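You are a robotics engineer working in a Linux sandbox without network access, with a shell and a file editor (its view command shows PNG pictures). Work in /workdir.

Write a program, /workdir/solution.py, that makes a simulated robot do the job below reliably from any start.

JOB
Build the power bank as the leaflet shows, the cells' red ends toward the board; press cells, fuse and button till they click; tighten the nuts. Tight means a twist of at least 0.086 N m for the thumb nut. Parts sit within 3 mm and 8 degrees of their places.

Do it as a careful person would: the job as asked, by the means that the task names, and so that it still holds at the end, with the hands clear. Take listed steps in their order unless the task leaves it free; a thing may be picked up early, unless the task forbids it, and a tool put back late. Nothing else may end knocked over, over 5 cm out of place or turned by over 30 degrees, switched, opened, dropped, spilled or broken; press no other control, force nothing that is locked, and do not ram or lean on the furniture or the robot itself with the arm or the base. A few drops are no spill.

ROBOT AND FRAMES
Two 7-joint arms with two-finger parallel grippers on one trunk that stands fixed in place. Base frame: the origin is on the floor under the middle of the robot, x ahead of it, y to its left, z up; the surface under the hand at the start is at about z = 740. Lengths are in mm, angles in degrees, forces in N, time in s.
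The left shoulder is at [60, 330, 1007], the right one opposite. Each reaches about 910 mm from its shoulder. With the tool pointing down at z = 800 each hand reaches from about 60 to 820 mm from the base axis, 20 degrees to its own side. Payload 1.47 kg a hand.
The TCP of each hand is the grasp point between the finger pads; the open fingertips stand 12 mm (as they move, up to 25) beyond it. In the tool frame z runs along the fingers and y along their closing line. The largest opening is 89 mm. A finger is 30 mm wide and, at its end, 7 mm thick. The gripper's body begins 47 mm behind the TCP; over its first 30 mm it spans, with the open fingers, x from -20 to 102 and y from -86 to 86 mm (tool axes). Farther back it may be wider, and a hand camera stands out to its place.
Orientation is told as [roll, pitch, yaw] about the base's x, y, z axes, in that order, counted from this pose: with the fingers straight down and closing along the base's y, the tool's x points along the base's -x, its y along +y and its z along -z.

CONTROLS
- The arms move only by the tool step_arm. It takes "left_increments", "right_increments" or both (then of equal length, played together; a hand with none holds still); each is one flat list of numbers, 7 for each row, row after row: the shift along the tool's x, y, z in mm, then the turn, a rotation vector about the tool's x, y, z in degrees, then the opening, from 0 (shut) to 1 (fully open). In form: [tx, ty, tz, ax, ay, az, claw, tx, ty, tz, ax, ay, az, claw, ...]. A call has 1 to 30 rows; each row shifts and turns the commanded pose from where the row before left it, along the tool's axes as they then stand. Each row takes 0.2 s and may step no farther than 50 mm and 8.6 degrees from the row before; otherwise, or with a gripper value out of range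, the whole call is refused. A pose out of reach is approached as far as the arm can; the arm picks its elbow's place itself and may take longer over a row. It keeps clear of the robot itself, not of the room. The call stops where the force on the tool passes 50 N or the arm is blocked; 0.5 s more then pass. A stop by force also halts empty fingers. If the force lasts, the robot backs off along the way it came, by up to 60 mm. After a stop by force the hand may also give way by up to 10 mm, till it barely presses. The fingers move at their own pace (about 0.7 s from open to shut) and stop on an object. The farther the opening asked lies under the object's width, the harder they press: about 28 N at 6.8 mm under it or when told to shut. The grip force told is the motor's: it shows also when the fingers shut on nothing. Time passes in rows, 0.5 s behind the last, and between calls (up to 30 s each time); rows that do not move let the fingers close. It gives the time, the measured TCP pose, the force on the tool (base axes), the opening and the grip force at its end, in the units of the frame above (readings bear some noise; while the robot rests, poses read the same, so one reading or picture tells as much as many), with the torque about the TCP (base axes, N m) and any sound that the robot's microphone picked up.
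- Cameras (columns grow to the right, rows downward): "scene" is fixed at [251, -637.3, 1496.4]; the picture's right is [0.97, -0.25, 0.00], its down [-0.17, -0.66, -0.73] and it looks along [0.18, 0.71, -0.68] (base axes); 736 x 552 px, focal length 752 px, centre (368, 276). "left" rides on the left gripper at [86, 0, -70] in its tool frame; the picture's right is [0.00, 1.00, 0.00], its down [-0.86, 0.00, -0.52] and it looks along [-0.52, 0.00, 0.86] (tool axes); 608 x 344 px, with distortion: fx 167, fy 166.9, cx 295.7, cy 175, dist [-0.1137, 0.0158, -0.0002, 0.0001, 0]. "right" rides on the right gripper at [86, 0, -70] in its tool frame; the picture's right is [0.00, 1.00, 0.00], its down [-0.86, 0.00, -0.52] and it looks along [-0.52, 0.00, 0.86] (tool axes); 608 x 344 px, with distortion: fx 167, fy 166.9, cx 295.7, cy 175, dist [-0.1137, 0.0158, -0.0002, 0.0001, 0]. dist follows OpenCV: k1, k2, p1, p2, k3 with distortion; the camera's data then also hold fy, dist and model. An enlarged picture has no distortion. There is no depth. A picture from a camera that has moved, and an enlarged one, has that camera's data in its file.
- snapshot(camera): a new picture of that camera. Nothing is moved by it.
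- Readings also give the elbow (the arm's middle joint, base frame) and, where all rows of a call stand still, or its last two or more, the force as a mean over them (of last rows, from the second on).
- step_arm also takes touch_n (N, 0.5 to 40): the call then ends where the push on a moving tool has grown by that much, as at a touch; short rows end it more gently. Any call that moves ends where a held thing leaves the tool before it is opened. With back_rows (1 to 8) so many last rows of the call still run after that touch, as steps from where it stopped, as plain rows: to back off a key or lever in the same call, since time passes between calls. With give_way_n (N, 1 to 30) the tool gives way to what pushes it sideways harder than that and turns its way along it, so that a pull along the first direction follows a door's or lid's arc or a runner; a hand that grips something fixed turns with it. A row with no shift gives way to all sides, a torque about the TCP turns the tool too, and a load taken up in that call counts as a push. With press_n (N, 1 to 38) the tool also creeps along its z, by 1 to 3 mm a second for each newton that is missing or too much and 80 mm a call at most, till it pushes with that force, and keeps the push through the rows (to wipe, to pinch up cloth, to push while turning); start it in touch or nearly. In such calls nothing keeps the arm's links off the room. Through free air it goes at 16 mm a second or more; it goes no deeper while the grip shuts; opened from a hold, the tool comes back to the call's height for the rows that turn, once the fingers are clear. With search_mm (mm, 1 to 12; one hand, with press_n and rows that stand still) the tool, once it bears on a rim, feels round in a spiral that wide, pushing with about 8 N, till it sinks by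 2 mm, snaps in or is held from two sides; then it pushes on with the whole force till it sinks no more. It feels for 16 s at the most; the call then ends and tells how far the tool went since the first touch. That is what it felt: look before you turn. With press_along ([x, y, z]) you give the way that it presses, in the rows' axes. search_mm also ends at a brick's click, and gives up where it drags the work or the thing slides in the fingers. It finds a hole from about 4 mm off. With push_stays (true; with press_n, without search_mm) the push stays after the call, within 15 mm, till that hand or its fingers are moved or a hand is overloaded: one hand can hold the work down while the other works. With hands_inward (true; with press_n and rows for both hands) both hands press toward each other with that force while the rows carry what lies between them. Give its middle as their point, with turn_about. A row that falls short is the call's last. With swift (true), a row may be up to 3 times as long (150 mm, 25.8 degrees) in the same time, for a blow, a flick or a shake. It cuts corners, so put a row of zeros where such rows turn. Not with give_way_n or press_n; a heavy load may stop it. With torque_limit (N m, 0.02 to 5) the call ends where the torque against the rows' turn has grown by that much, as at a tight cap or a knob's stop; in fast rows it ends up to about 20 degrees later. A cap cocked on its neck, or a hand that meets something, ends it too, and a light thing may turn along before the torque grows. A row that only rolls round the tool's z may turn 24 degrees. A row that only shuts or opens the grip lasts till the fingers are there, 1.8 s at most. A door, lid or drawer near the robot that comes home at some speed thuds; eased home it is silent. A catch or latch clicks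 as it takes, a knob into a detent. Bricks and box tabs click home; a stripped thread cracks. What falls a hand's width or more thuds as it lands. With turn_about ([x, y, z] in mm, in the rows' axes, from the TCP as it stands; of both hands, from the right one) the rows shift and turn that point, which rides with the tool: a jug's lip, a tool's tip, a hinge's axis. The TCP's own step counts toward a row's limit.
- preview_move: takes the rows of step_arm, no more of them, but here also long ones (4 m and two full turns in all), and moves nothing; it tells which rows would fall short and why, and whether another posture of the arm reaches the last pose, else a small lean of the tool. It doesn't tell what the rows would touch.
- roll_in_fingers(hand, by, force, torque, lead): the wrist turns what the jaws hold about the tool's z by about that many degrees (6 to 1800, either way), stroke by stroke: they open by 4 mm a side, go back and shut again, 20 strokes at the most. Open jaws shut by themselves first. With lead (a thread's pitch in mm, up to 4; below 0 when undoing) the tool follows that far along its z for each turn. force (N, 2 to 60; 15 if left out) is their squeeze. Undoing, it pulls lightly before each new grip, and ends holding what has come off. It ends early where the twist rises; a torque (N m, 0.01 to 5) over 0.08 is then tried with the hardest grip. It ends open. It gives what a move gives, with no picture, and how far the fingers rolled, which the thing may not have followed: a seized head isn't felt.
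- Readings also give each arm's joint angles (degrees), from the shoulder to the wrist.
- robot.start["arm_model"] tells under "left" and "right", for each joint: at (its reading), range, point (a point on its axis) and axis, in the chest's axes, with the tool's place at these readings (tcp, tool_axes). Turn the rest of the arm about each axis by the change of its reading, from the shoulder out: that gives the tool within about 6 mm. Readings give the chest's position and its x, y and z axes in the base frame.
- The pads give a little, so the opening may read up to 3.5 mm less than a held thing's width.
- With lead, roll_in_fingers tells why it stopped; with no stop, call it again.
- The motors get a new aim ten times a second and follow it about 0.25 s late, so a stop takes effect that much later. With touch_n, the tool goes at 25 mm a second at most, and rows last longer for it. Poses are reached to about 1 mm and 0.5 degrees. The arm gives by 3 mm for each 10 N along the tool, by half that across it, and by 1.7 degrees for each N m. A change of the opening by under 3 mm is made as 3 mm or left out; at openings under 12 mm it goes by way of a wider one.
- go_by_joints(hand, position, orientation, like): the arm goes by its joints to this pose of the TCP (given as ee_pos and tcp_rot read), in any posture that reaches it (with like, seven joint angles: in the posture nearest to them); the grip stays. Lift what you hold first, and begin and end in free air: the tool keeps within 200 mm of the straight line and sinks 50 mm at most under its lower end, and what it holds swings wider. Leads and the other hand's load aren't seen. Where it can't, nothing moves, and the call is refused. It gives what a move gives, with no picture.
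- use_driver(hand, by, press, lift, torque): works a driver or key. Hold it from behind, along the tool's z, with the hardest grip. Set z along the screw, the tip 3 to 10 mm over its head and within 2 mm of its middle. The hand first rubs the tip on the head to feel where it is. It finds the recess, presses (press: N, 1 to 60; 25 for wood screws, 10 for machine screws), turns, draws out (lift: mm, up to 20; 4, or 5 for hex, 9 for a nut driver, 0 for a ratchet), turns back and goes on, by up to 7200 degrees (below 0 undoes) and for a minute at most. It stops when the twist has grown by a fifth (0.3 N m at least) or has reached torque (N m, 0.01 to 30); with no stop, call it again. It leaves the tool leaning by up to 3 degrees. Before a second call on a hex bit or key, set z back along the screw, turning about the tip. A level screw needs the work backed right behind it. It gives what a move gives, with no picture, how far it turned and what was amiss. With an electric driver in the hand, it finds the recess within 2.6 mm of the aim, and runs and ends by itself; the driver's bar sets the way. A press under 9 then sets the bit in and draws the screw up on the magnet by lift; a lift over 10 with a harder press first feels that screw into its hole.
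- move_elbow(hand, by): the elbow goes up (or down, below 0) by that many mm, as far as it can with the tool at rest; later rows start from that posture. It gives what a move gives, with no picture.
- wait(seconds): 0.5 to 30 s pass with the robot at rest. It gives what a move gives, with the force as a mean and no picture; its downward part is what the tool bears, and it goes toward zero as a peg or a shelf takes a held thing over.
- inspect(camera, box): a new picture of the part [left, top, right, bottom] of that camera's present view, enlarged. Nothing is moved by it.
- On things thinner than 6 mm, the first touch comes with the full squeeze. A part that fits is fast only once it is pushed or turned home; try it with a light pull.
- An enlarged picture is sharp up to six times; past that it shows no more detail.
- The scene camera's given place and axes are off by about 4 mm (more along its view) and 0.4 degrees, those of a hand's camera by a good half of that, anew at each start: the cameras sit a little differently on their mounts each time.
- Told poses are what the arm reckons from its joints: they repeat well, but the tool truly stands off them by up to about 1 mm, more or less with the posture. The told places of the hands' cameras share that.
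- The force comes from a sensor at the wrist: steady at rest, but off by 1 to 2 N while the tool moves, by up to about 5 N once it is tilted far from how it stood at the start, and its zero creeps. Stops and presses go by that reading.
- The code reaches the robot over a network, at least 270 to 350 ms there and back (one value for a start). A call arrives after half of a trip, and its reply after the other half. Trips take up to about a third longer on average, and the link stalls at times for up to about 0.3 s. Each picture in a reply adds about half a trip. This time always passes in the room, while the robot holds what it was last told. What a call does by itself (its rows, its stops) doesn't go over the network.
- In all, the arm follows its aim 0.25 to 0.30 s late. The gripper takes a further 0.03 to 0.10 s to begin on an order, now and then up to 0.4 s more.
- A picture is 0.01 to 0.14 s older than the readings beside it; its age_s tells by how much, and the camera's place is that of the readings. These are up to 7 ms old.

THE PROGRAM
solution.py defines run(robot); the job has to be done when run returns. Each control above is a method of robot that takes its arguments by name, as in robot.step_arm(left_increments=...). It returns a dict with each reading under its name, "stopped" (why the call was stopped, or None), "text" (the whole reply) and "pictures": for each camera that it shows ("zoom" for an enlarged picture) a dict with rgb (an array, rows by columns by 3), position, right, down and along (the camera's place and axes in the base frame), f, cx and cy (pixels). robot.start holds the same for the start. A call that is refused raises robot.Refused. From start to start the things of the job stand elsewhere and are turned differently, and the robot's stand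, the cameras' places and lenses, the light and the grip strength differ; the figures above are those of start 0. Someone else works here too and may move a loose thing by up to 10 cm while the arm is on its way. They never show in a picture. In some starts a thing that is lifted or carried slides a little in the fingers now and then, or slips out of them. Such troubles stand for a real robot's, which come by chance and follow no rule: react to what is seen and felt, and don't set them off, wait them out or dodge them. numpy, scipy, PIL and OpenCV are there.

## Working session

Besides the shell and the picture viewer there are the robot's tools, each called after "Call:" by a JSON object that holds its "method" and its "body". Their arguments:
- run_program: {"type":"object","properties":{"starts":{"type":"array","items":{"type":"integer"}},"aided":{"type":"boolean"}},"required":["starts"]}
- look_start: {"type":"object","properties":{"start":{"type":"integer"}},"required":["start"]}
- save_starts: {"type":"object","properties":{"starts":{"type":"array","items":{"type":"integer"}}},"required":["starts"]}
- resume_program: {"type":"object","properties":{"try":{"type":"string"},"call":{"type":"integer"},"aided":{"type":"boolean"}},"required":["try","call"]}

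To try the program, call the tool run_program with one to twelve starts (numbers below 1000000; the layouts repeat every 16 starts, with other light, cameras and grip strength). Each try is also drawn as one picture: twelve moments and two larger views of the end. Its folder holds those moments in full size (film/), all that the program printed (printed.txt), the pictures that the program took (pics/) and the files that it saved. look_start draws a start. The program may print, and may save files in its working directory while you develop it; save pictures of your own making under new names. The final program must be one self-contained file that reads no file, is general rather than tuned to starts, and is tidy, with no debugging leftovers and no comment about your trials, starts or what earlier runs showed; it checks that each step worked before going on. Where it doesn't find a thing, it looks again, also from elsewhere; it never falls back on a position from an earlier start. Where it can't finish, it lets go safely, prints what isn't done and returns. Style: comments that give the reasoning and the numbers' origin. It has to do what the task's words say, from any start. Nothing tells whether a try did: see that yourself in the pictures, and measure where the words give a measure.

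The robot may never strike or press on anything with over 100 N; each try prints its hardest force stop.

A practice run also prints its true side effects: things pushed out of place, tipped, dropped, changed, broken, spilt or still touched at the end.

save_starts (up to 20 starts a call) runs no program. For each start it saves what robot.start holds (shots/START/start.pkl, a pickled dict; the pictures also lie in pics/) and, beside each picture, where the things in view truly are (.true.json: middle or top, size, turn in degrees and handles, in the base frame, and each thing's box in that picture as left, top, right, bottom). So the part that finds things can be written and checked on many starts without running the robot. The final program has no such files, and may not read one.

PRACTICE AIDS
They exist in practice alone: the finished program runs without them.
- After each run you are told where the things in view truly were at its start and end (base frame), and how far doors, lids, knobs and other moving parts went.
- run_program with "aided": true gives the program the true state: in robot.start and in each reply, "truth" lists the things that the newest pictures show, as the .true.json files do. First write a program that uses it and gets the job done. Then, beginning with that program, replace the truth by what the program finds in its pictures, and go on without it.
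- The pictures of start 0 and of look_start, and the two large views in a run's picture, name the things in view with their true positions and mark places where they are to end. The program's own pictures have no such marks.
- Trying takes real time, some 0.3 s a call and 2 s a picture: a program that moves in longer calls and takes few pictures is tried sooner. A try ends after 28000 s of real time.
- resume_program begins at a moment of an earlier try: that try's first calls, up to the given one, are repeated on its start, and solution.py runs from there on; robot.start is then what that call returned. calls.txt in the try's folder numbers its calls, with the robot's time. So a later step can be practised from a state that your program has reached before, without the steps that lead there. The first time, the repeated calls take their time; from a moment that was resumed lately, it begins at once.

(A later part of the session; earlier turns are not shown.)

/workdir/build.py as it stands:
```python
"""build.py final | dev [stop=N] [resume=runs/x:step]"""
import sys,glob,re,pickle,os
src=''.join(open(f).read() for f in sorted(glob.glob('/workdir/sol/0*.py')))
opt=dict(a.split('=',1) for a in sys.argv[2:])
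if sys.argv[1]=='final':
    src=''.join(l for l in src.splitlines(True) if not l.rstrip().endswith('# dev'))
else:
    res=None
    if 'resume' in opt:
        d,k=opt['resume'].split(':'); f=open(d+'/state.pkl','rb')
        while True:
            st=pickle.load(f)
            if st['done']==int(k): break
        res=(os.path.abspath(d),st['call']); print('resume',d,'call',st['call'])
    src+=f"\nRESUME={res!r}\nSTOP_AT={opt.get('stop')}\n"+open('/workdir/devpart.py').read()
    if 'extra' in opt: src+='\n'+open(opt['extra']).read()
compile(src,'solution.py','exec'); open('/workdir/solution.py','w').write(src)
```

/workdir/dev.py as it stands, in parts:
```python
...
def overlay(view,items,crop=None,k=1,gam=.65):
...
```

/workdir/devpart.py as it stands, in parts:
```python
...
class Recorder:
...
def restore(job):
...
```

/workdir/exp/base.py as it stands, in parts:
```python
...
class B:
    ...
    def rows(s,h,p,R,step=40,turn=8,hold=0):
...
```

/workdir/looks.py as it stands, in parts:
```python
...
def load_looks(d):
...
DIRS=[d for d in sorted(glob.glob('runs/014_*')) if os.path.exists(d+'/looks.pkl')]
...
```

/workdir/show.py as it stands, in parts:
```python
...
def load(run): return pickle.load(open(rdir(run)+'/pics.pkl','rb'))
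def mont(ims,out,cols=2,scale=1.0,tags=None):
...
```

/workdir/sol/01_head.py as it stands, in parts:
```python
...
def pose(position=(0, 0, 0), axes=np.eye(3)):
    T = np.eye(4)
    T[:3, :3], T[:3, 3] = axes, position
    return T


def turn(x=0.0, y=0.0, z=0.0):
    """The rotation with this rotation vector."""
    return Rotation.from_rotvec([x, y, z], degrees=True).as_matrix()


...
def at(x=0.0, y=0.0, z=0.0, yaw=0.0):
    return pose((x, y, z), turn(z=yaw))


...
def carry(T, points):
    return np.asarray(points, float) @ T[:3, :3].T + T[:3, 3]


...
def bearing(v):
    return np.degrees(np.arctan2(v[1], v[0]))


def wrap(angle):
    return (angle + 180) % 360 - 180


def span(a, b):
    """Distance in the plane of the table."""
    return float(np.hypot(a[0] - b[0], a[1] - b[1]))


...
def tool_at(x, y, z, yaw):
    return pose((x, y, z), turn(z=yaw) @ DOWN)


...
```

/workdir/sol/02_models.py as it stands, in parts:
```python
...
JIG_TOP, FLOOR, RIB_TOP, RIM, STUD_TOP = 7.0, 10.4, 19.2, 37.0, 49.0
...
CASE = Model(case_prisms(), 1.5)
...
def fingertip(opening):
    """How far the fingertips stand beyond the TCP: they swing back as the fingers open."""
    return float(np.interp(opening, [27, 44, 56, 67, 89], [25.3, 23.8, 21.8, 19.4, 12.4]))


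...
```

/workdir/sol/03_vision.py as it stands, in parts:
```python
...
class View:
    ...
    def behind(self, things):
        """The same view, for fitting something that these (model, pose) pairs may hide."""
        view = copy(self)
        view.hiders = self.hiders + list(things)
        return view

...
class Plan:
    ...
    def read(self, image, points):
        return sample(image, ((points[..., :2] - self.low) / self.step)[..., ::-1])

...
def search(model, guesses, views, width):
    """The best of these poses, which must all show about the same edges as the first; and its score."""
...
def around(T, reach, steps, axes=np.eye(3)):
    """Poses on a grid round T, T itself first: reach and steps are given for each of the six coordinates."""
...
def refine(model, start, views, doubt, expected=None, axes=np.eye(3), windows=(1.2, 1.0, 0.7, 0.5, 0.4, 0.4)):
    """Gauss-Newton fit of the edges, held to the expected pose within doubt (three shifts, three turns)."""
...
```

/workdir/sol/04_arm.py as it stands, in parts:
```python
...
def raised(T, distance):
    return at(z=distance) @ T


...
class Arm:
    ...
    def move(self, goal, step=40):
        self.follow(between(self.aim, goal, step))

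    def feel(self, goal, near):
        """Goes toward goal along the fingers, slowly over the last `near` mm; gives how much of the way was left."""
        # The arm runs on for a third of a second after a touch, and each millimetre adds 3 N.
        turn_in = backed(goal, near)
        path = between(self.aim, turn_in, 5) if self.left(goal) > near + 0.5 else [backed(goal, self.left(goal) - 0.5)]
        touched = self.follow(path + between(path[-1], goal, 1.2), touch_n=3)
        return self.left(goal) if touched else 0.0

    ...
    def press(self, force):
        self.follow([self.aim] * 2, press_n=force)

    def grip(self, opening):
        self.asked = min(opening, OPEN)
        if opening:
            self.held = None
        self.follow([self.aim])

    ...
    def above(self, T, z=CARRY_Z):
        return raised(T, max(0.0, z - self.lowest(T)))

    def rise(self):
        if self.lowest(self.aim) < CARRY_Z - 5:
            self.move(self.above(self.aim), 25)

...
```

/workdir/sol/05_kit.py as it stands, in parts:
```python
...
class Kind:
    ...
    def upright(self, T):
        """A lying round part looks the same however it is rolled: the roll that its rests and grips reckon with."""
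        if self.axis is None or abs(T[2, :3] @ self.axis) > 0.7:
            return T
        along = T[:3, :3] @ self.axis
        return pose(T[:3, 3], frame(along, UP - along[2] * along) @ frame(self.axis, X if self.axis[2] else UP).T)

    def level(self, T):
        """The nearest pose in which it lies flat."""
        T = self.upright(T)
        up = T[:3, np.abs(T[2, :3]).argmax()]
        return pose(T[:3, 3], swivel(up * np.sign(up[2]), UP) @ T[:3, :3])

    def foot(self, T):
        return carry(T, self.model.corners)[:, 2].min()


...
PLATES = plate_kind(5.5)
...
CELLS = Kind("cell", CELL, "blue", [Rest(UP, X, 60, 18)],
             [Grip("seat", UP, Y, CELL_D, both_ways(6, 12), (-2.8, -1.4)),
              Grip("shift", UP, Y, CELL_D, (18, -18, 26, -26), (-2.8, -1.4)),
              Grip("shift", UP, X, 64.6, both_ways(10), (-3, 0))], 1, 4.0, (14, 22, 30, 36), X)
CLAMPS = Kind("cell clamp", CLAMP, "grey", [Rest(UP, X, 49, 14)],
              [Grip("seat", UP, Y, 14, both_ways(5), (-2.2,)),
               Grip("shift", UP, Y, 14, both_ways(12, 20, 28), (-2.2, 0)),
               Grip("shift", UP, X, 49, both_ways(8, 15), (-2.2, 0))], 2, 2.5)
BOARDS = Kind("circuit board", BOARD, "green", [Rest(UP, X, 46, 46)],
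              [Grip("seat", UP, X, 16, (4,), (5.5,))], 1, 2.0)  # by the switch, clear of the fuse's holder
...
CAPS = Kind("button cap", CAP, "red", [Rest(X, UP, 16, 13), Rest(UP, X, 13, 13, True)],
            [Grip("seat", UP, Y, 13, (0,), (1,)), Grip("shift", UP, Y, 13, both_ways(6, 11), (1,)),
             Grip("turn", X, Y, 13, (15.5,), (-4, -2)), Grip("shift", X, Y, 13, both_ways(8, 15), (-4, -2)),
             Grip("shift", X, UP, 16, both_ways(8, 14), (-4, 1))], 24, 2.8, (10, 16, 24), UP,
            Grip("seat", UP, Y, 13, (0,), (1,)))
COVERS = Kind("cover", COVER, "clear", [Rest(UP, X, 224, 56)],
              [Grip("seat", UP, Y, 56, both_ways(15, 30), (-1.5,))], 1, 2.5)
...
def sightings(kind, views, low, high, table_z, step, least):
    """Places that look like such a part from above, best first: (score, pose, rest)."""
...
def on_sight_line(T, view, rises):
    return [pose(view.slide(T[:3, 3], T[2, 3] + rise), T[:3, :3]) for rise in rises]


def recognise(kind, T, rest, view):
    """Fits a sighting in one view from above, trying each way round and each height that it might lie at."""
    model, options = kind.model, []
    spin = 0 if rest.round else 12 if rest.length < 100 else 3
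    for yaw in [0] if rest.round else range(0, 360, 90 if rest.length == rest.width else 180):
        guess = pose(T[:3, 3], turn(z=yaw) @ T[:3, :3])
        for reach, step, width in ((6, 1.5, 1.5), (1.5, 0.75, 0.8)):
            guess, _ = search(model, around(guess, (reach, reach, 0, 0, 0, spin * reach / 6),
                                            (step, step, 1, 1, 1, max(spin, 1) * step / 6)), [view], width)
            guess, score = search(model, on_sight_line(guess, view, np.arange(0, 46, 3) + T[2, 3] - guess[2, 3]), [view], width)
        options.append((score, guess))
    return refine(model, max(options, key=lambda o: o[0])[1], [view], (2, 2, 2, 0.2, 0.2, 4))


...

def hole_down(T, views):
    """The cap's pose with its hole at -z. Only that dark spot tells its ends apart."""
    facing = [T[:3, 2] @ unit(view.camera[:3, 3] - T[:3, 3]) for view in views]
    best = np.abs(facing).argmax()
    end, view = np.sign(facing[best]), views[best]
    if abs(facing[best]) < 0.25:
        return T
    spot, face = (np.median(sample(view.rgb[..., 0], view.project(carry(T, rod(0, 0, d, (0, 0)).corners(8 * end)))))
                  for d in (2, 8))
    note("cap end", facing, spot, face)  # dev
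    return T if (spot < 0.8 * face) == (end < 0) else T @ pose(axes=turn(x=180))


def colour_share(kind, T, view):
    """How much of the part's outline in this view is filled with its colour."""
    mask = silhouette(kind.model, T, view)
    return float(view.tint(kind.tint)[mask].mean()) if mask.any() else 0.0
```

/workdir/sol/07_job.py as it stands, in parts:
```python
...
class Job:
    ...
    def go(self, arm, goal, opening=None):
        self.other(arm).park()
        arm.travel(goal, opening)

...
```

View /workdir/pics/m.png

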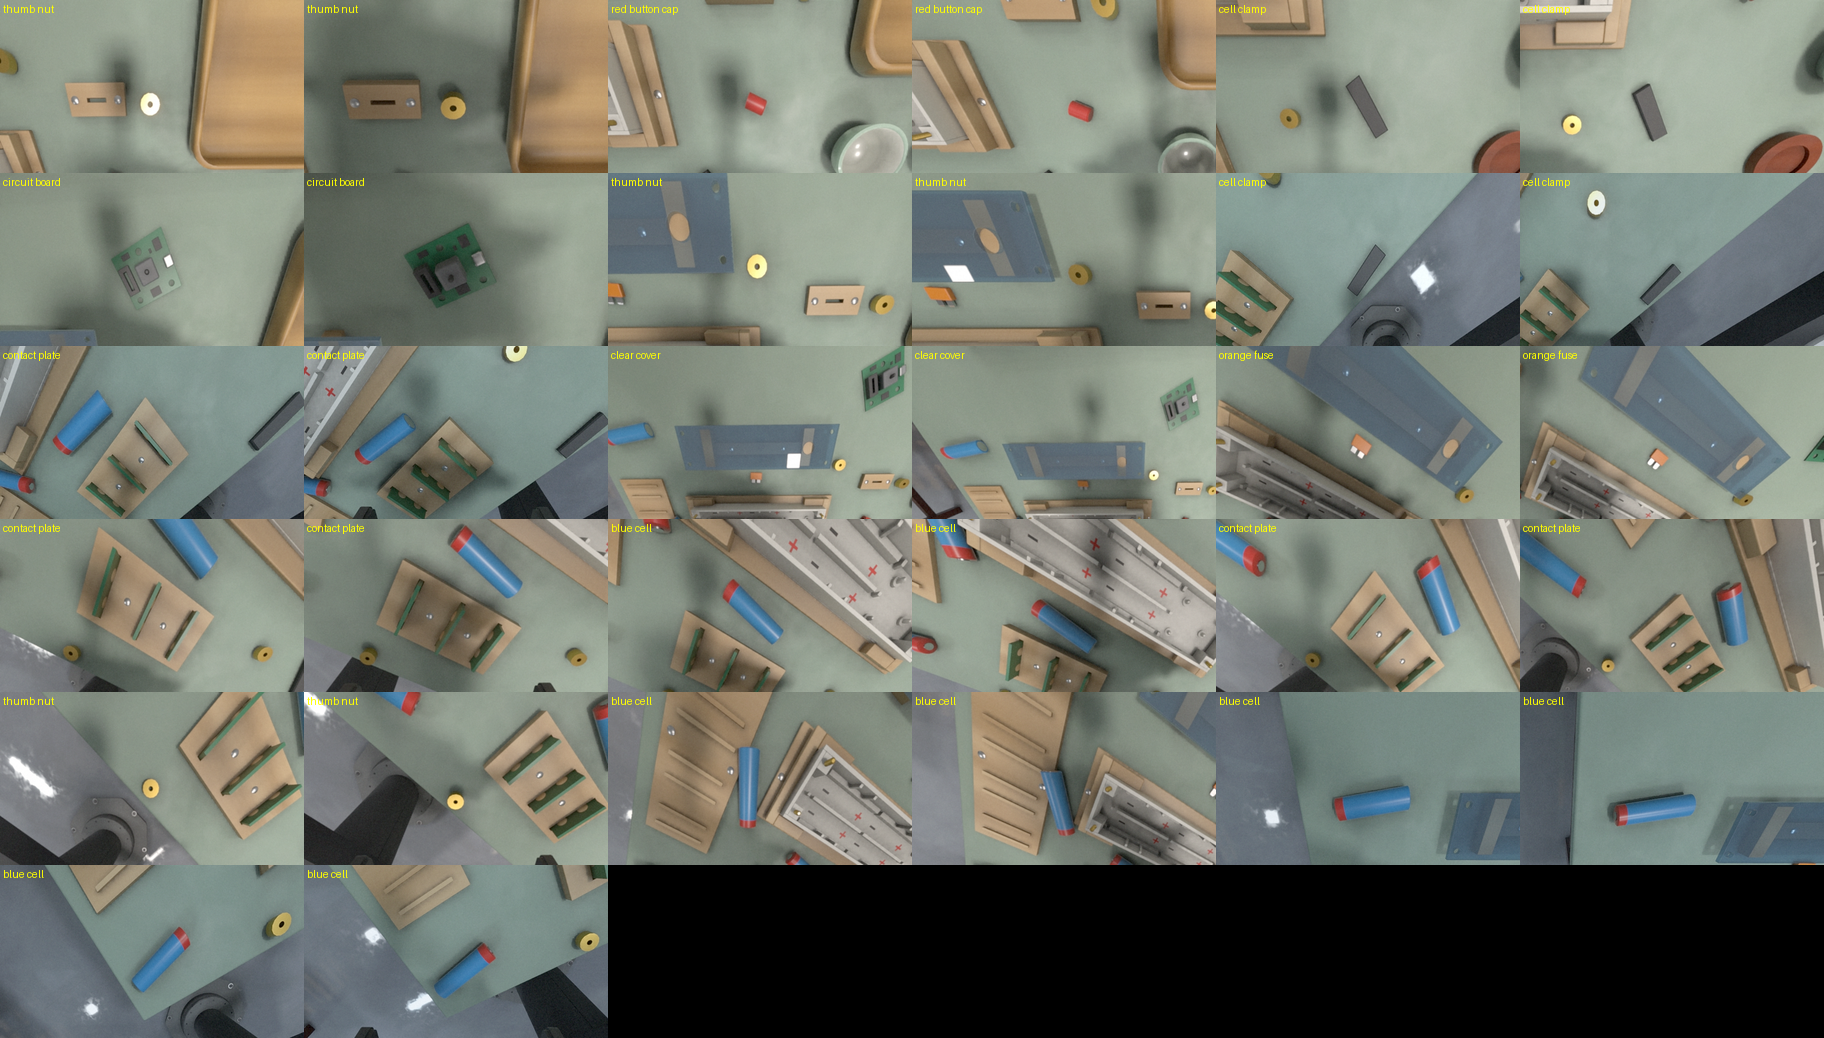

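```bash
cd /workdir && python3 - <<'EOF'
import re
s=open('sol/05_kit.py').read()
a=s.index('def recognise('); b=s.index('def hole_down(')
new='''def recognise(kind, T, rest, views):
    """Fits a sighting in the first of the views, trying each way round and each height that it might lie at."""
    model, options = kind.model, []
    spin = 0 if rest.round else 12 if rest.length < 100 else 3
    for yaw in [0] if rest.round else range(0, 360, 90 if rest.length == rest.width else 180):
        guess = pose(T[:3, 3], turn(z=yaw) @ T[:3, :3])
        for reach, step, width, some in ((6, 1.5, 1.5, views[:1]), (2, 0.7, 0.8, views)):
            guess, _ = search(model, around(guess, (reach, reach, 0, 0, 0, spin * reach / 6),
                                            (step, step, 1, 1, 1, max(spin, 1) * step / 6)), some, width)
            rises = np.arange(0, 46, 1.5) + T[2, 3] - guess[2, 3]
            guess, score = search(model, on_sight_line(guess, views[0], rises), views, width)
        options.append((score, guess))
    return max(options, key=lambda o: o[0])[1]


def measure(kind, T, views, table_z):
    """Fits a part that lies near T, flat or leaning on something, in views from several places."""
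    model = kind.model
    tilts = [0 if abs(T[2, i]) > 0.7 or (kind.axis is not None and kind.axis[i]) else 27 for i in range(3)]
    leaning, _ = search(model, around(T, (0, 0, 0, *tilts), (1, 1, 1, 4.5, 4.5, 4.5), T[:3, :3]), views, 1.2)
    leaning, _ = search(model, around(leaning, (2, 2, 3, *np.sign(tilts) * 3), (1, 1, 1, 3, 3, 3), T[:3, :3]), views, 0.8)
    leaning = refine(model, leaning, views, (2, 2, 2, 4, 4, 4))
    flat = refine(model, kind.level(T), views, (2, 2, 2, 0.1, 0.1, 4))
    if abs(kind.foot(flat.pose) - table_z) < 1.5:  # it lies on the table, whose height was felt
        flat = refine(model, flat.pose, views, (2, 2, 0.2, 0.1, 0.1, 4), raised(flat.pose, table_z - kind.foot(flat.pose)))
    fit = leaning if leaning.match > flat.match + 0.08 else flat
    if kind is CAPS:
        fit.pose = hole_down(fit.pose, views)
    fit.pose = kind.upright(fit.pose)
    return fit


def parts_near(kind, point, views, table_z):
    """Fits of what looks like such a part in any of the views, the likeliest and nearest first."""
    reach, step = (130, 2) if kind is COVERS else (85, 1)
    found = [(score - span(T[:3, 3], point) / 100, T, rest, view) for view in views
             for score, T, rest in sightings(kind, [view], point[:2] - reach, point[:2] + reach, table_z, step, 0.35)[:4]]
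    for _, T, rest, view in sorted(found, key=lambda f: -f[0])[:6]:
        T = recognise(kind, T, rest, sorted(views, key=lambda v: v is not view))
        yield measure(kind, T, views, table_z)


'''
s=s[:a]+new+s[b:]
open('sol/05_kit.py','w').write(s)
EOF
cat > t12.py <<'EOF'
from looks import *
import multiprocessing as mp
def work(d):
    L,sv,st=load_looks(d); T=json.load(open(d+'/truth.json')); rows=[]
    for i,l in enumerate(L):
        if not l.views: rows.append((d,i,l.kind.name,'noview')); continue
        k=l.kind; V=[v.behind([(CASE,l.arm.case)]) for v in l.views]; t0=time.time()
        f=next(parts_near(k,np.array(l.truth['centre']),V,l.arm.table_z),None)
        if f is None: rows.append((d,i,k.name,'none')); continue
        sh=[round(colour_share(k,f.pose,v),2) for v in V]
        e=f.pose[:3,3]-l.truth['centre']; up=np.degrees(np.arccos(np.abs(f.pose[2,:3]).max()))
        rows.append((d[-7:],i,k.name,e,round(f.match,2),sh,'tilt',round(up),l.truth['tilt'],'yaw',round(wrap(bearing(f.pose[:3,2 if k is CAPS else 0])-l.truth['yaw'])),round(time.time()-t0,1)))
    return rows
if __name__=='__main__':
    with mp.Pool(2) as p: R=sum(p.map(work,DIRS),[])
    for r in sorted(R,key=lambda r:r[2]): print(*r)
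EOF
export OPENBLAS_NUM_THREADS=1; time python3 t12.py
```

```text
start17 1 button cap [-0.68  1.08 -0.23] 0.41 [0.92, 0.86] tilt 0 90 yaw 0 1.5
start19 3 button cap [0.3  1.29 0.3 ] 0.62 [0.92, 0.85] tilt 3 90 yaw 1 1.2
start22 3 button cap [ 0.49 -0.41 -0.65] 0.72 [0.96, 0.94] tilt 0 90 yaw 0 1.2
start26 3 button cap [-0.45 -0.01 -0.93] 0.57 [0.93, 0.85] tilt 0 90 yaw 0 1.0
start28 5 button cap [-0.19  0.03 -0.32] 0.48 [0.94, 0.87] tilt 0 90 yaw -180 0.9
start29 4 button cap [-1.34  1.11  0.01] 0.76 [0.93, 0.92] tilt 0 90 yaw 0 1.2
start31 4 button cap [ 0.4   0.26 -0.42] 0.62 [0.91, 0.94] tilt 0 90 yaw 0 0.8
start17 10 cell [-1.05 -0.29 -0.72] 0.37 [0.76, 0.74] tilt 0 0 yaw 0 2.0
start17 13 cell [-0.21  1.52 -1.43] 0.61 [0.81, 0.79] tilt 3 24 yaw 1 1.6
start17 14 cell [-0.2  -1.37 -0.34] 0.68 [0.81, 0.71] tilt 0 0 yaw -1 1.7
start17 15 cell [ 0.1   1.32 -0.63] 0.69 [0.79, 0.76] tilt 0 0 yaw 0 2.3
start19 4 cell [-0.33  0.34 -1.05] 0.54 [0.79, 0.77] tilt 0 0 yaw 0 2.4
start19 12 cell [ 0.07 -0.69 -1.04] 0.69 [0.77, 0.82] tilt 0 0 yaw 0 2.3
start19 13 cell [-1.53  0.54 -0.63] 0.58 [0.82, 0.76] tilt 0 0 yaw 0 1.9
start19 14 cell [-0.81  0.81 -1.31] 0.61 [0.84, 0.81] tilt 0 162 yaw 0 1.5
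start22 8 cell [ 0.28 -1.27 -1.07] 0.76 [0.77, 0.7] tilt 0 32 yaw 0 1.7
start22 13 cell [ 0.51 -1.33 -1.16] 0.74 [0.78, 0.79] tilt 0 0 yaw 0 2.4
start22 14 cell [-0.53 -0.56 -0.66] 0.67 [0.78, 0.74] tilt 0 0 yaw 0 2.1
start22 15 cell [ 2.03 -0.48 -0.54] 0.62 [0.86, 0.79] tilt 0 0 yaw 0 1.7
start26 6 cell [-0.34  0.71 -0.96] 0.58 [0.77, 0.72] tilt 0 0 yaw 0 2.3
start26 7 cell [ 0.48  1.63 -0.7 ] 0.74 [0.78, 0.72] tilt 0 0 yaw 0 2.1
start26 14 cell [ 0.43  0.97 -1.11] 0.54 [0.82, 0.81] tilt 0 0 yaw 0 2.2
start26 15 cell [ 1.17  0.91 -1.04] 0.64 [0.85, 0.81] tilt 6 13 yaw 0 2.2
start28 2 cell [ 0.79  1.69 -1.23] 0.75 [0.74, 0.7] tilt 0 0 yaw 0 2.4
start28 12 cell [ 0.43  1.3  -0.83] 0.63 [0.79, 0.8] tilt 0 0 yaw 1 2.1
start28 13 cell [-0.12  1.4  -3.92] 0.51 [0.85, 0.84] tilt 0 5 yaw 1 2.2
start28 15 cell [ 0.72  1.69 -1.02] 0.73 [0.83, 0.8] tilt 0 0 yaw 0 2.1
start29 10 cell [-0.82  2.87 -0.37] 0.61 [0.82, 0.77] tilt 0 0 yaw 0 2.0
start29 11 cell [-0.64 -0.57 -2.14] 0.78 [0.81, 0.73] tilt 2 0 yaw 0 2.5
start29 14 cell [-1.57 -0.56 -1.62] 0.69 [0.78, 0.74] tilt 0 0 yaw 0 2.1
start29 15 cell [ 0.56  2.12 -0.61] 0.66 [0.82, 0.8] tilt 0 0 yaw 0 1.9
start31 10 cell [-0.12  1.3  -1.55] 0.68 [0.84, 0.8] tilt 0 0 yaw 0 2.2
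start31 13 cell [-0.6  -1.15 -1.29] 0.6 [0.78, 0.76] tilt 0 0 yaw 1 1.8
start31 14 cell [ 0.33  1.26 -0.91] 0.62 [0.79, 0.73] tilt 0 9 yaw 0 2.0
start31 15 cell [-1.06 -0.51 -1.27] 0.56 [0.79, 0.75] tilt 0 0 yaw 0 2.2
start17 2 cell clamp [-0.46  0.3  -1.75] 0.51 [0.9, 0.84] tilt 0 0 yaw 90 3.1
start17 5 cell clamp [-0.34  0.05 -0.91] 0.74 [0.87, 0.78] tilt 0 0 yaw 90 2.1
start19 2 cell clamp [-0.69  0.05 -1.39] 0.64 [0.87, 0.78] tilt 0 0 yaw -90 2.7
start19 15 cell clamp [-0.58  0.22 -0.8 ] 0.49 [0.86, 0.84] tilt 0 0 yaw -90 2.3
start22 4 cell clamp [-0.17 -0.72 -1.39] 0.65 [0.89, 0.87] tilt 0 0 yaw 90 2.2
start22 12 cell clamp [ 0.63 -0.09 -1.05] 0.58 [0.88, 0.83] tilt 0 0 yaw -90 2.1
start26 2 cell clamp [-0.09 -0.25 -1.56] 0.55 [0.82, 0.77] tilt 0 0 yaw 90 2.4
start26 13 cell clamp [-0.81 -0.38 -1.32] 0.6 [0.86, 0.73] tilt 0 0 yaw 90 2.1
start28 1 cell clamp [ 1.04  0.8  -0.87] 0.74 [0.88, 0.84] tilt 0 0 yaw 91 2.7
start28 9 cell clamp [ 0.54  0.85 -1.17] 0.68 [0.89, 0.83] tilt 0 0 yaw -89 2.6
start29 7 cell clamp [-0.71  1.12 -0.32] 0.81 [0.88, 0.65] tilt 0 0 yaw -90 2.6
start29 13 cell clamp [-1.14  1.8  -0.87] 0.73 [0.87, 0.67] tilt 0 0 yaw 90 2.5
start31 1 cell clamp [ 0.23  0.3  -1.25] 0.56 [0.88, 0.82] tilt 0 0 yaw -90 2.1
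start31 2 cell clamp [-0.35 -0.21 -1.35] 0.53 [0.88, 0.8] tilt 0 0 yaw 90 2.0
start17 3 circuit board [-0.61  0.45 -9.16] 0.38 [0.29, 0.62] tilt 0 0 yaw 0 3.6
start19 0 circuit board [ 0.13  0.63 -9.66] 0.59 [0.21, 0.61] tilt 0 0 yaw 0 4.2
start22 0 circuit board [ 0.68 -0.84 -9.65] 0.58 [0.19, 0.63] tilt 0 0 yaw 0 3.4
start26 0 circuit board [ -0.08   0.25 -10.24] 0.62 [0.23, 0.61] tilt 0 0 yaw 0 3.8
start28 4 circuit board [ -0.08   1.14 -10.05] 0.6 [0.25, 0.64] tilt 0 0 yaw 1 3.5
start29 1 circuit board [-1.09  1.48 -9.32] 0.66 [0.19, 0.63] tilt 0 0 yaw -1 3.9
start31 6 circuit board [ 0.14  0.29 -9.73] 0.48 [0.3, 0.62] tilt 0 0 yaw 0 2.8
start17 6 contact plate [ 0.23  0.36 -0.49] 0.59 [0.63, 0.4] tilt 0 0 yaw 90 2.4
start17 9 contact plate [0.57 0.79 2.12] 0.54 [0.63, 0.32] tilt 0 0 yaw 90 3.0
start17 11 contact plate [-0.57  0.66 -1.55] 0.74 [0.79, 0.51] tilt 0 0 yaw 90 2.9
start19 7 contact plate [ 0.53  0.54 -0.77] 0.7 [0.74, 0.54] tilt 0 0 yaw 90 3.1
start19 9 contact plate [0.55 0.48 0.26] 0.63 [0.77, 0.33] tilt 0 0 yaw 90 2.8
start19 11 contact plate [1.64 0.55 6.19] 0.5 [0.72, 0.62] tilt 0 0 yaw 90 3.1
start22 6 contact plate [ 0.3  -0.33 -9.03] 0.45 [0.65, 0.36] tilt 1 0 yaw 90 3.2
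start22 9 contact plate [ 0.39 -0.19 -4.22] 0.35 [0.69, 0.34] tilt 0 0 yaw 90 2.5
start22 10 contact plate [ 0.54 -0.2  -0.47] 0.77 [0.77, 0.4] tilt 2 0 yaw 90 3.2
start26 8 contact plate [-0.27  0.05 -1.39] 0.77 [0.84, 0.15] tilt 0 0 yaw 90 2.1
start26 10 contact plate [ 0.28  0.08 -1.18] 0.69 [0.84, 0.59] tilt 0 0 yaw 90 2.7
start26 12 contact plate [-1.56 -0.17 -8.33] 0.4 [0.84, 0.39] tilt 1 0 yaw 90 2.3
start28 7 contact plate [ 0.07  0.84 -0.62] 0.7 [0.77, 0.59] tilt 0 0 yaw 90 2.3
start28 10 contact plate [ 0.03  0.99 -1.38] 0.69 [0.79, 0.56] tilt 0 0 yaw 90 3.4
start28 11 contact plate [ 0.62  0.14 -2.39] 0.8 [0.64, 0.52] tilt 2 0 yaw 90 3.6
start29 5 contact plate [-0.72  0.69 -1.48] 0.77 [0.64, 0.57] tilt 0 0 yaw 90 3.1
start29 9 contact plate [-1.23  1.11 -1.19] 0.67 [0.72, 0.49] tilt 0 0 yaw -90 3.0
start29 12 contact plate [-1.37  1.06 -1.2 ] 0.65 [0.81, 0.5] tilt 0 0 yaw 90 3.4
start31 8 contact plate [ 0.78  0.46 -2.01] 0.78 [0.61, 0.2] tilt 0 0 yaw -90 3.0
start31 11 contact plate [ 0.44  0.45 -1.87] 0.66 [0.85, 0.29] tilt 0 0 yaw -90 2.4
start31 12 contact plate [ 0.32  0.42 -4.14] 0.28 [0.79, 0.49] tilt 0 0 yaw 90 3.1
start17 7 cover [-0.46  4.44  0.3 ] 0.39 [0.81, 0.85] tilt 0 0 yaw 0 3.0
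start19 8 cover [ 0.13 -1.53  0.26] 0.54 [0.79, 0.81] tilt 0 0 yaw 0 3.4
start22 7 cover [ 0.33  3.8  -0.23] 0.56 [0.82, 0.84] tilt 0 0 yaw 0 2.5
start26 9 cover [ 0.39  4.51 -0.57] 0.62 [0.81, 0.82] tilt 0 0 yaw 0 2.6
start28 8 cover [ 0.14  2.43 -2.49] 0.63 [0.83, 0.84] tilt 0 0 yaw 0 3.4
start29 6 cover [-0.89  5.8   0.59] 0.61 [0.83, 0.83] tilt 0 0 yaw 0 3.3
start31 9 cover [-0.01  0.43 -0.88] 0.77 [0.86, 0.84] tilt 1 0 yaw 0 3.2
start17 8 fuse [ 2.61  0.74 -1.17] 0.52 [0.7, 0.63] tilt 0 90 yaw 1 1.2
start19 5 fuse [ 0.1   4.2  -1.31] 0.56 [0.7, 0.65] tilt 0 90 yaw 1 1.2
start22 5 fuse [ 2.21  2.85 -1.62] 0.69 [0.71, 0.66] tilt 0 90 yaw 0 1.2
start26 1 fuse [-3.56 -1.09 -1.72] 0.5 [0.65, 0.69] tilt 0 90 yaw 1 1.4
start28 0 fuse [-2.8   1.34 -1.41] 0.48 [0.33, 0.65] tilt 0 90 yaw 1 1.4
start29 8 fuse [ 1.31 -1.   -1.32] 0.62 [0.69, 0.63] tilt 18 107 yaw 0 1.3
start31 0 fuse [-1.05  3.61 -1.34] 0.54 [0.55, 0.65] tilt 0 90 yaw 0 1.0
start17 0 thumb nut [-0.89  0.17 -0.24] 0.49 [0.09, 0.99] tilt 0 0 yaw 78 1.7
start17 4 thumb nut [-0.6   0.5   0.16] 0.73 [0.95, 0.94] tilt 1 0 yaw -89 1.1
start17 12 thumb nut [-1.02  0.16 -0.39] 0.59 [0.99, 0.97] tilt 0 0 yaw 24 1.0
start19 1 thumb nut [ 0.44 -0.02 -0.19] 0.61 [0.64, 0.94] tilt 0 0 yaw -11 1.2
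start19 6 thumb nut [ 0.76  0.81 -0.01] 0.75 [0.98, 0.94] tilt 0 0 yaw 142 1.2
start19 10 thumb nut [-0.26 -0.12  0.18] 0.72 [0.97, 0.93] tilt 0 0 yaw 156 1.2
start22 1 thumb nut [ 0.44 -0.4  -0.53] 0.81 [0.65, 0.96] tilt 0 0 yaw -170 1.1
start22 2 thumb nut [ 0.48 -0.25 -0.7 ] 0.83 [0.22, 0.97] tilt 0 0 yaw 75 1.0
start22 11 thumb nut [ 0.76 -0.52 -0.09] 0.59 [0.98, 0.95] tilt 0 0 yaw -19 0.9
start26 4 thumb nut [-0.84 -0.1  -0.75] 0.68 [0.98, 0.95] tilt 0 0 yaw -35 0.9
start26 5 thumb nut [-0.1  -0.06 -0.72] 0.82 [0.97, 0.96] tilt 0 0 yaw -174 1.2
start26 11 thumb nut [ 0.01 -0.28 -0.67] 0.66 [0.99, 0.96] tilt 0 0 yaw 44 0.8
start28 3 thumb nut [2.86 1.53 1.97] 0.19 [0.41, 0.95] tilt 0 0 yaw -151 1.2
start28 6 thumb nut [-0.24  0.77 -0.54] 0.67 [0.91, 0.94] tilt 0 0 yaw -123 1.0
start28 14 thumb nut [ 1.06  0.45 -0.64] 0.85 [0.95, 0.96] tilt 0 0 yaw 150 1.0
start29 0 thumb nut [-0.25  1.34 -0.18] 0.71 [0.45, 0.98] tilt 0 0 yaw -170 1.3
start29 2 thumb nut [-1.24  1.24 -0.31] 0.77 [0.68, 0.97] tilt 0 0 yaw 155 1.3
start29 3 thumb nut [-0.13  0.19 -0.04] 0.83 [0.95, 0.97] tilt 0 0 yaw -43 1.2
start31 3 thumb nut [-0.06 -0.5  -0.46] 0.62 [0.99, 0.96] tilt 0 0 yaw 69 1.1
start31 5 thumb nut [-0.03  0.94 -0.43] 0.63 [0.98, 0.94] tilt 0 0 yaw -28 1.0
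start31 7 thumb nut [ 0.49  0.46 -0.42] 0.56 [0.99, 0.92] tilt 0 0 yaw 92 1.0
real	2m20.941s
user	3m48.698s
sys	0m9.752s
```

```bash
cd /workdir && cat > t13.py <<'EOF'
from looks import *
ims=[];tags=[]
for a in sys.argv[1:]:
    s,i=a.split(':'); L,sv,st=load_looks(f'runs/014_start{s}'); l=L[int(i)]; k=l.kind
    V=[v.behind([(CASE,l.arm.case)]) for v in l.views]
    f=next(parts_near(k,np.array(l.truth['centre']),V,l.arm.table_z))
    print(a,f.pose[:3,3]-l.truth['centre'],f.match,l.truth)
    for v in V:
        ims.append(overlay(v,[(k.model,f.pose)],crop=(f.pose[:3,3],220),k=1 if k is COVERS else 2 if k in (PLATES,CELLS,CLAMPS,BOARDS) else 4)); tags.append(a)
mont(ims,'pics/m.png',4,1,tags)
EOF
export OPENBLAS_NUM_THREADS=1; python3 t13.py 22:6 26:12 31:12 29:6 17:10 28:3
```

```text
22:6 [ 0.3  -0.33 -9.03] 0.44678842323744916 {'name': 'contact plate', 'centre': [428.0, 5.0, 755.0], 'size': [3.0, 49.0, 24.0], 'yaw': -90.0, 'tilt': 0, 'foot_top_z': [743.0, 767.0]}
26:12 [-1.56 -0.17 -8.33] 0.3950870300242893 {'name': 'contact plate', 'centre': [378.0, 85.0, 755.0], 'size': [3.0, 49.0, 24.0], 'yaw': -90.0, 'tilt': 0, 'foot_top_z': [743.0, 767.0]}
31:12 [ 0.32  0.42 -4.14] 0.2776734530458897 {'name': 'contact plate', 'centre': [278.0, 185.0, 755.0], 'size': [3.0, 49.0, 24.0], 'yaw': -90.0, 'tilt': 0, 'foot_top_z': [743.0, 767.0]}
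29:6 [-0.89  5.8   0.59] 0.6122971765011097 {'name': 'clear cover', 'centre': [673.0, -45.0, 756.0], 'size': [224.0, 56.0, 5.0], 'yaw': -90.0, 'tilt': 0, 'foot_top_z': [754.0, 759.0]}
17:10 [-1.05 -0.29 -0.72] 0.3688310134760219 {'name': 'blue cell', 'centre': [490.0, -55.0, 749.0], 'size': [65.0, 18.0, 18.0], 'yaw': 80.0, 'tilt': 0, 'foot_top_z': [740.0, 758.0]}
28:3 [2.86 1.53 1.97] 0.18697570662247606 {'name': 'thumb nut', 'centre': [237.0, -169.0, 745.0], 'size': [16.0, 16.0, 11.0], 'yaw': 164.0, 'tilt': 0, 'foot_top_z': [740.0, 751.0]}
```

View /workdir/pics/m.png

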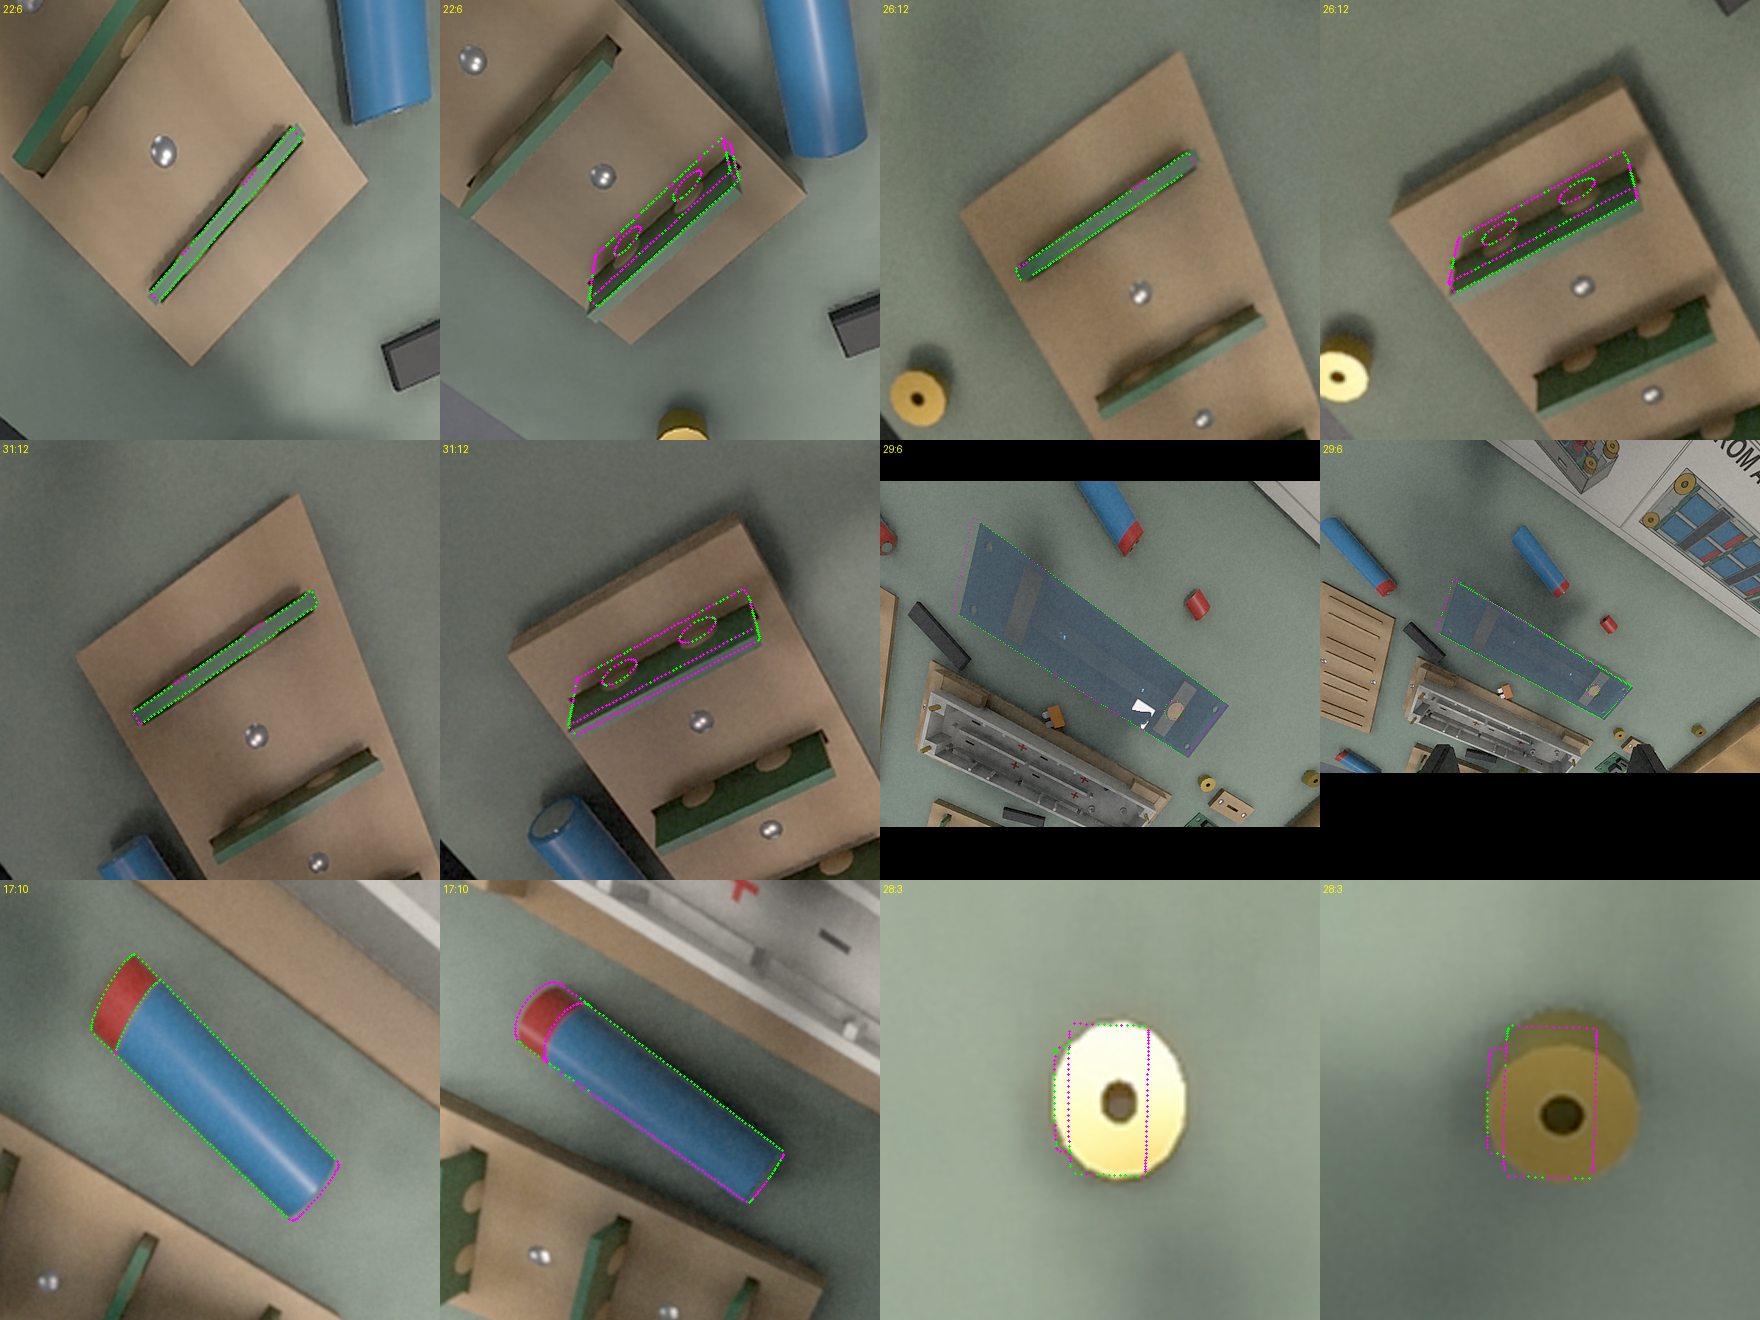

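```bash
cd /workdir && cat > exp/touch.py <<'EOF'
def run(robot):
    robot=Recorder(robot); job=Job(robot); restore(job)
    for arm in job.arms[::-1]:
        case=arm.case.copy(); case[2,3]=740
        for name,p in (('rim',(-26.5,24,RIM)),('rim2',(26.5,-40,RIM)),('table',(-20,-155,0))):
            q=carry(case,p)+[0,0,fingertip(0)]
            touch=min((tool_at(*q,bearing(case[:3,0])+yaw) for yaw in (0,180)),key=arm.strain)
            job.go(arm,arm.above(touch),0)
            arm.feel(raised(touch,-5),11)
            out=[(round(arm.tool[2,3]-q[2],2))]
            for k in range(3):
                r=robot.wait(seconds=0.5); out.append((round(r[arm.hand+'_ee_pos'][2]-q[2],2),r[arm.hand+'_force'][2]))
                if k<2: arm.press((10,4)[k])
            print(arm.hand,name,out)
            arm.rise()
EOF
python3 build.py dev resume=runs/014_start17:0 extra=exp/touch.py
```

```text
resume runs/014_start17 call 35
```

Call:
{"method": "resume_program", "body": {"try": "runs/014_start17", "call": 35}}

```text
start 17: the program crashed; ended at 126 s after 17 calls; force stops 0; side effects: none; picture: runs/015_start17/film.png
truly, at the start (base frame, mm): contact plate middle [428.0, -15.0, 755.0], turned -90.0 degrees; contact plate middle [428.0, -55.0, 755.0], turned -90.0 degrees; contact plate middle [428.0, -95.0, 755.0], turned -90.0 degrees; cell clamp middle [468.0, -259.0, 744.0], turned 123.0 degrees; cell clamp middle [355.0, -194.0, 744.0], turned 7.0 degrees; circuit board middle [747.0, -258.0, 750.0], turned 26.0 degrees; clear cover middle [673.0, -95.0, 756.0], turned -90.0 degrees; blue cell middle [693.0, 92.0, 749.0], turned 99.0 degrees; blue cell middle [490.0, -55.0, 749.0], turned 80.0 degrees; blue cell middle [530.0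, 53.0, 751.0], turned -154.0 degrees; blue cell middle [384.0, 110.0, 749.0], turned -78.0 degrees; orange fuse middle [630.0, -92.0, 743.0], turned 87.0 degrees; red button cap middle [550.0, -305.0, 746.0], turned -113.0 degrees; thumb nut middle [649.0, -225.0, 745.0], turned 90.0 degrees; thumb nut middle [620.0, -340.0, 745.0], turned -78.0 degrees; thumb nut middle [355.0, 0.0, 745.0], turned -25.0 degrees
truly, at the end (base frame, mm): contact plate middle [428.0, -15.0, 755.0], turned -90.0 degrees; contact plate middle [428.0, -55.0, 755.0], turned -90.0 degrees; contact plate middle [428.0, -95.0, 755.0], turned -90.0 degrees; cell clamp middle [468.0, -259.0, 744.0], turned 123.0 degrees; cell clamp middle [355.0, -194.0, 744.0], turned 7.0 degrees; circuit board middle [747.0, -258.0, 750.0], turned 26.0 degrees; clear cover middle [673.0, -95.0, 756.0], turned -90.0 degrees; blue cell middle [693.0, 92.0, 749.0], turned 99.0 degrees; blue cell middle [490.0, -55.0, 749.0], turned 80.0 degrees; blue cell middle [530.0, 53.0, 751.0], turned -154.0 degrees; blue cell middle [384.0, 110.0, 749.0], turned -78.0 degrees; orange fuse middle [630.0, -92.0, 743.0], turned 87.0 degrees; red button cap middle [550.0, -305.0, 746.0], turned -113.0 degrees; thumb nut middle [649.0, -225.0, 745.0], turned 90.0 degrees; thumb nut middle [620.0, -340.0, 745.0], turned -78.0 degrees; thumb nut middle [355.0, 0.0, 745.0], turned -25.0 degrees
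left rim [np.float64(-0.7), (np.float64(-0.7), 0.4), (np.float64(-0.9), 10.6), (np.float64(-0.8), 4.5)]
left rim2 [np.float64(-0.7), (np.float64(-0.7), 0.5), (np.float64(-1.1), 9.5), (np.float64(-1.0), 4.9)]
Traceback (most recent call last):
  File "solution.py", line 1721, in run
    job.go(arm,arm.above(touch),0)
    ~~~~~~^^^^^^^^^^^^^^^^^^^^^^^^
  File "solution.py", line 1148, in go
    arm.travel(goal, opening)
    ~~~~~~~~~~^^^^^^^^^^^^^^^
  File "solution.py", line 785, in travel
    self.follow(path + [goal])
    ~~~~~~~~~~~^^^^^^^^^^^^^^^
  File "solution.py", line 723, in follow
    raise Setback(f"the {self.hand} arm fell short")
<run_path>.Setback: the left arm fell short
```

```bash
cd /workdir && sed -i "s/('table',(-20,-155,0))/('table',(-170,130,0) if arm.side>0 else (-20,-155,0))/" exp/touch.py && sed -i "s/print(arm.hand,name,out)/print(arm.hand,name,np.round(np.hstack(out),2))/" exp/touch.py && python3 build.py dev resume=runs/014_start17:0 extra=exp/touch.py
```

```text
resume runs/014_start17 call 35
```

Call:
{"method": "resume_program", "body": {"try": "runs/014_start17", "call": 35}}

```text
start 17: the program ran to its end; ended at 184 s after 49 calls; force stops 0; side effects: none; picture: runs/016_start17/film.png
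truly, at the start (base frame, mm): contact plate middle [428.0, -15.0, 755.0], turned -90.0 degrees; contact plate middle [428.0, -55.0, 755.0], turned -90.0 degrees; contact plate middle [428.0, -95.0, 755.0], turned -90.0 degrees; cell clamp middle [468.0, -259.0, 744.0], turned 123.0 degrees; cell clamp middle [355.0, -194.0, 744.0], turned 7.0 degrees; circuit board middle [747.0, -258.0, 750.0], turned 26.0 degrees; clear cover middle [673.0, -95.0, 756.0], turned -90.0 degrees; blue cell middle [693.0, 92.0, 749.0], turned 99.0 degrees; blue cell middle [490.0, -55.0, 749.0], turned 80.0 degrees; blue cell middle [530.0, 53.0, 751.0], turned -154.0 degrees; blue cell middle [384.0, 110.0, 749.0], turned -78.0 degrees; orange fuse middle [630.0, -92.0, 743.0], turned 87.0 degrees; red button cap middle [550.0, -305.0, 746.0], turned -113.0 degrees; thumb nut middle [649.0, -225.0, 745.0], turned 90.0 degrees; thumb nut middle [620.0, -340.0, 745.0], turned -78.0 degrees; thumb nut middle [355.0, 0.0, 745.0], turned -25.0 degrees
truly, at the end (base frame, mm): contact plate middle [428.0, -15.0, 755.0], turned -90.0 degrees; contact plate middle [428.0, -55.0, 755.0], turned -90.0 degrees; contact plate middle [428.0, -95.0, 755.0], turned -90.0 degrees; cell clamp middle [468.0, -259.0, 744.0], turned 123.0 degrees; cell clamp middle [355.0, -194.0, 744.0], turned 7.0 degrees; circuit board middle [747.0, -258.0, 750.0], turned 26.0 degrees; clear cover middle [673.0, -95.0, 756.0], turned -90.0 degrees; blue cell middle [490.0, -55.0, 749.0], turned 80.0 degrees; blue cell middle [530.0, 53.0, 751.0], turned -154.0 degrees; blue cell middle [384.0, 110.0, 749.0], turned -78.0 degrees; orange fuse middle [630.0, -92.0, 743.0], turned 87.0 degrees; red button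 cap middle [550.0, -305.0, 746.0], turned -113.0 degrees; thumb nut middle [649.0, -225.0, 745.0], turned 90.0 degrees; thumb nut middle [620.0, -340.0, 745.0], turned -78.0 degrees; thumb nut middle [355.0, 0.0, 745.0], turned -25.0 degrees; thumb nut middle [461.0, -189.0, 745.0], turned 119.0 degrees
left rim [-0.7 -0.7  0.4 -0.5 11.  -0.4  4.5]
left rim2 [-0.9 -0.9  0.3 -1.1  8.6 -1.   4.8]
left table [-0.67 -0.67  0.3  -0.77 15.4  -0.77  2.9 ]
right rim [-0.6 -0.6  0.3 -0.8 11.9 -0.7  4.5]
right rim2 [-1.19 -1.09  0.4  -1.29 10.8  -0.89  4.  ]
right table [-0.64 -0.64  0.5  -0.74 13.6  -0.74  2.8 ]
```

```bash
cd /workdir && cat > exp/touch.py <<'EOF'
def run(robot):
    robot=Recorder(robot); job=Job(robot); restore(job)
    arm=job.arms[0]
    for w in (0,13,19,26,33,44,56,67,0):
        touch=min((tool_at(557,-252,740+fingertip(w),yaw) for yaw in (90,270)),key=arm.strain)
        if arm.tool[2,3]>800 or span(arm.tool[:3,3],touch[:3,3])>5: job.go(arm,arm.above(touch),w)
        else: arm.grip(w)
        arm.feel(raised(touch,-5),11)
        print(w,arm.opening,round(arm.tool[2,3]-740,2),fingertip(arm.opening))
        arm.move(raised(arm.aim,10))
EOF
python3 build.py dev resume=runs/014_start17:0 extra=exp/touch.py
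```

```text
resume runs/014_start17 call 35
```

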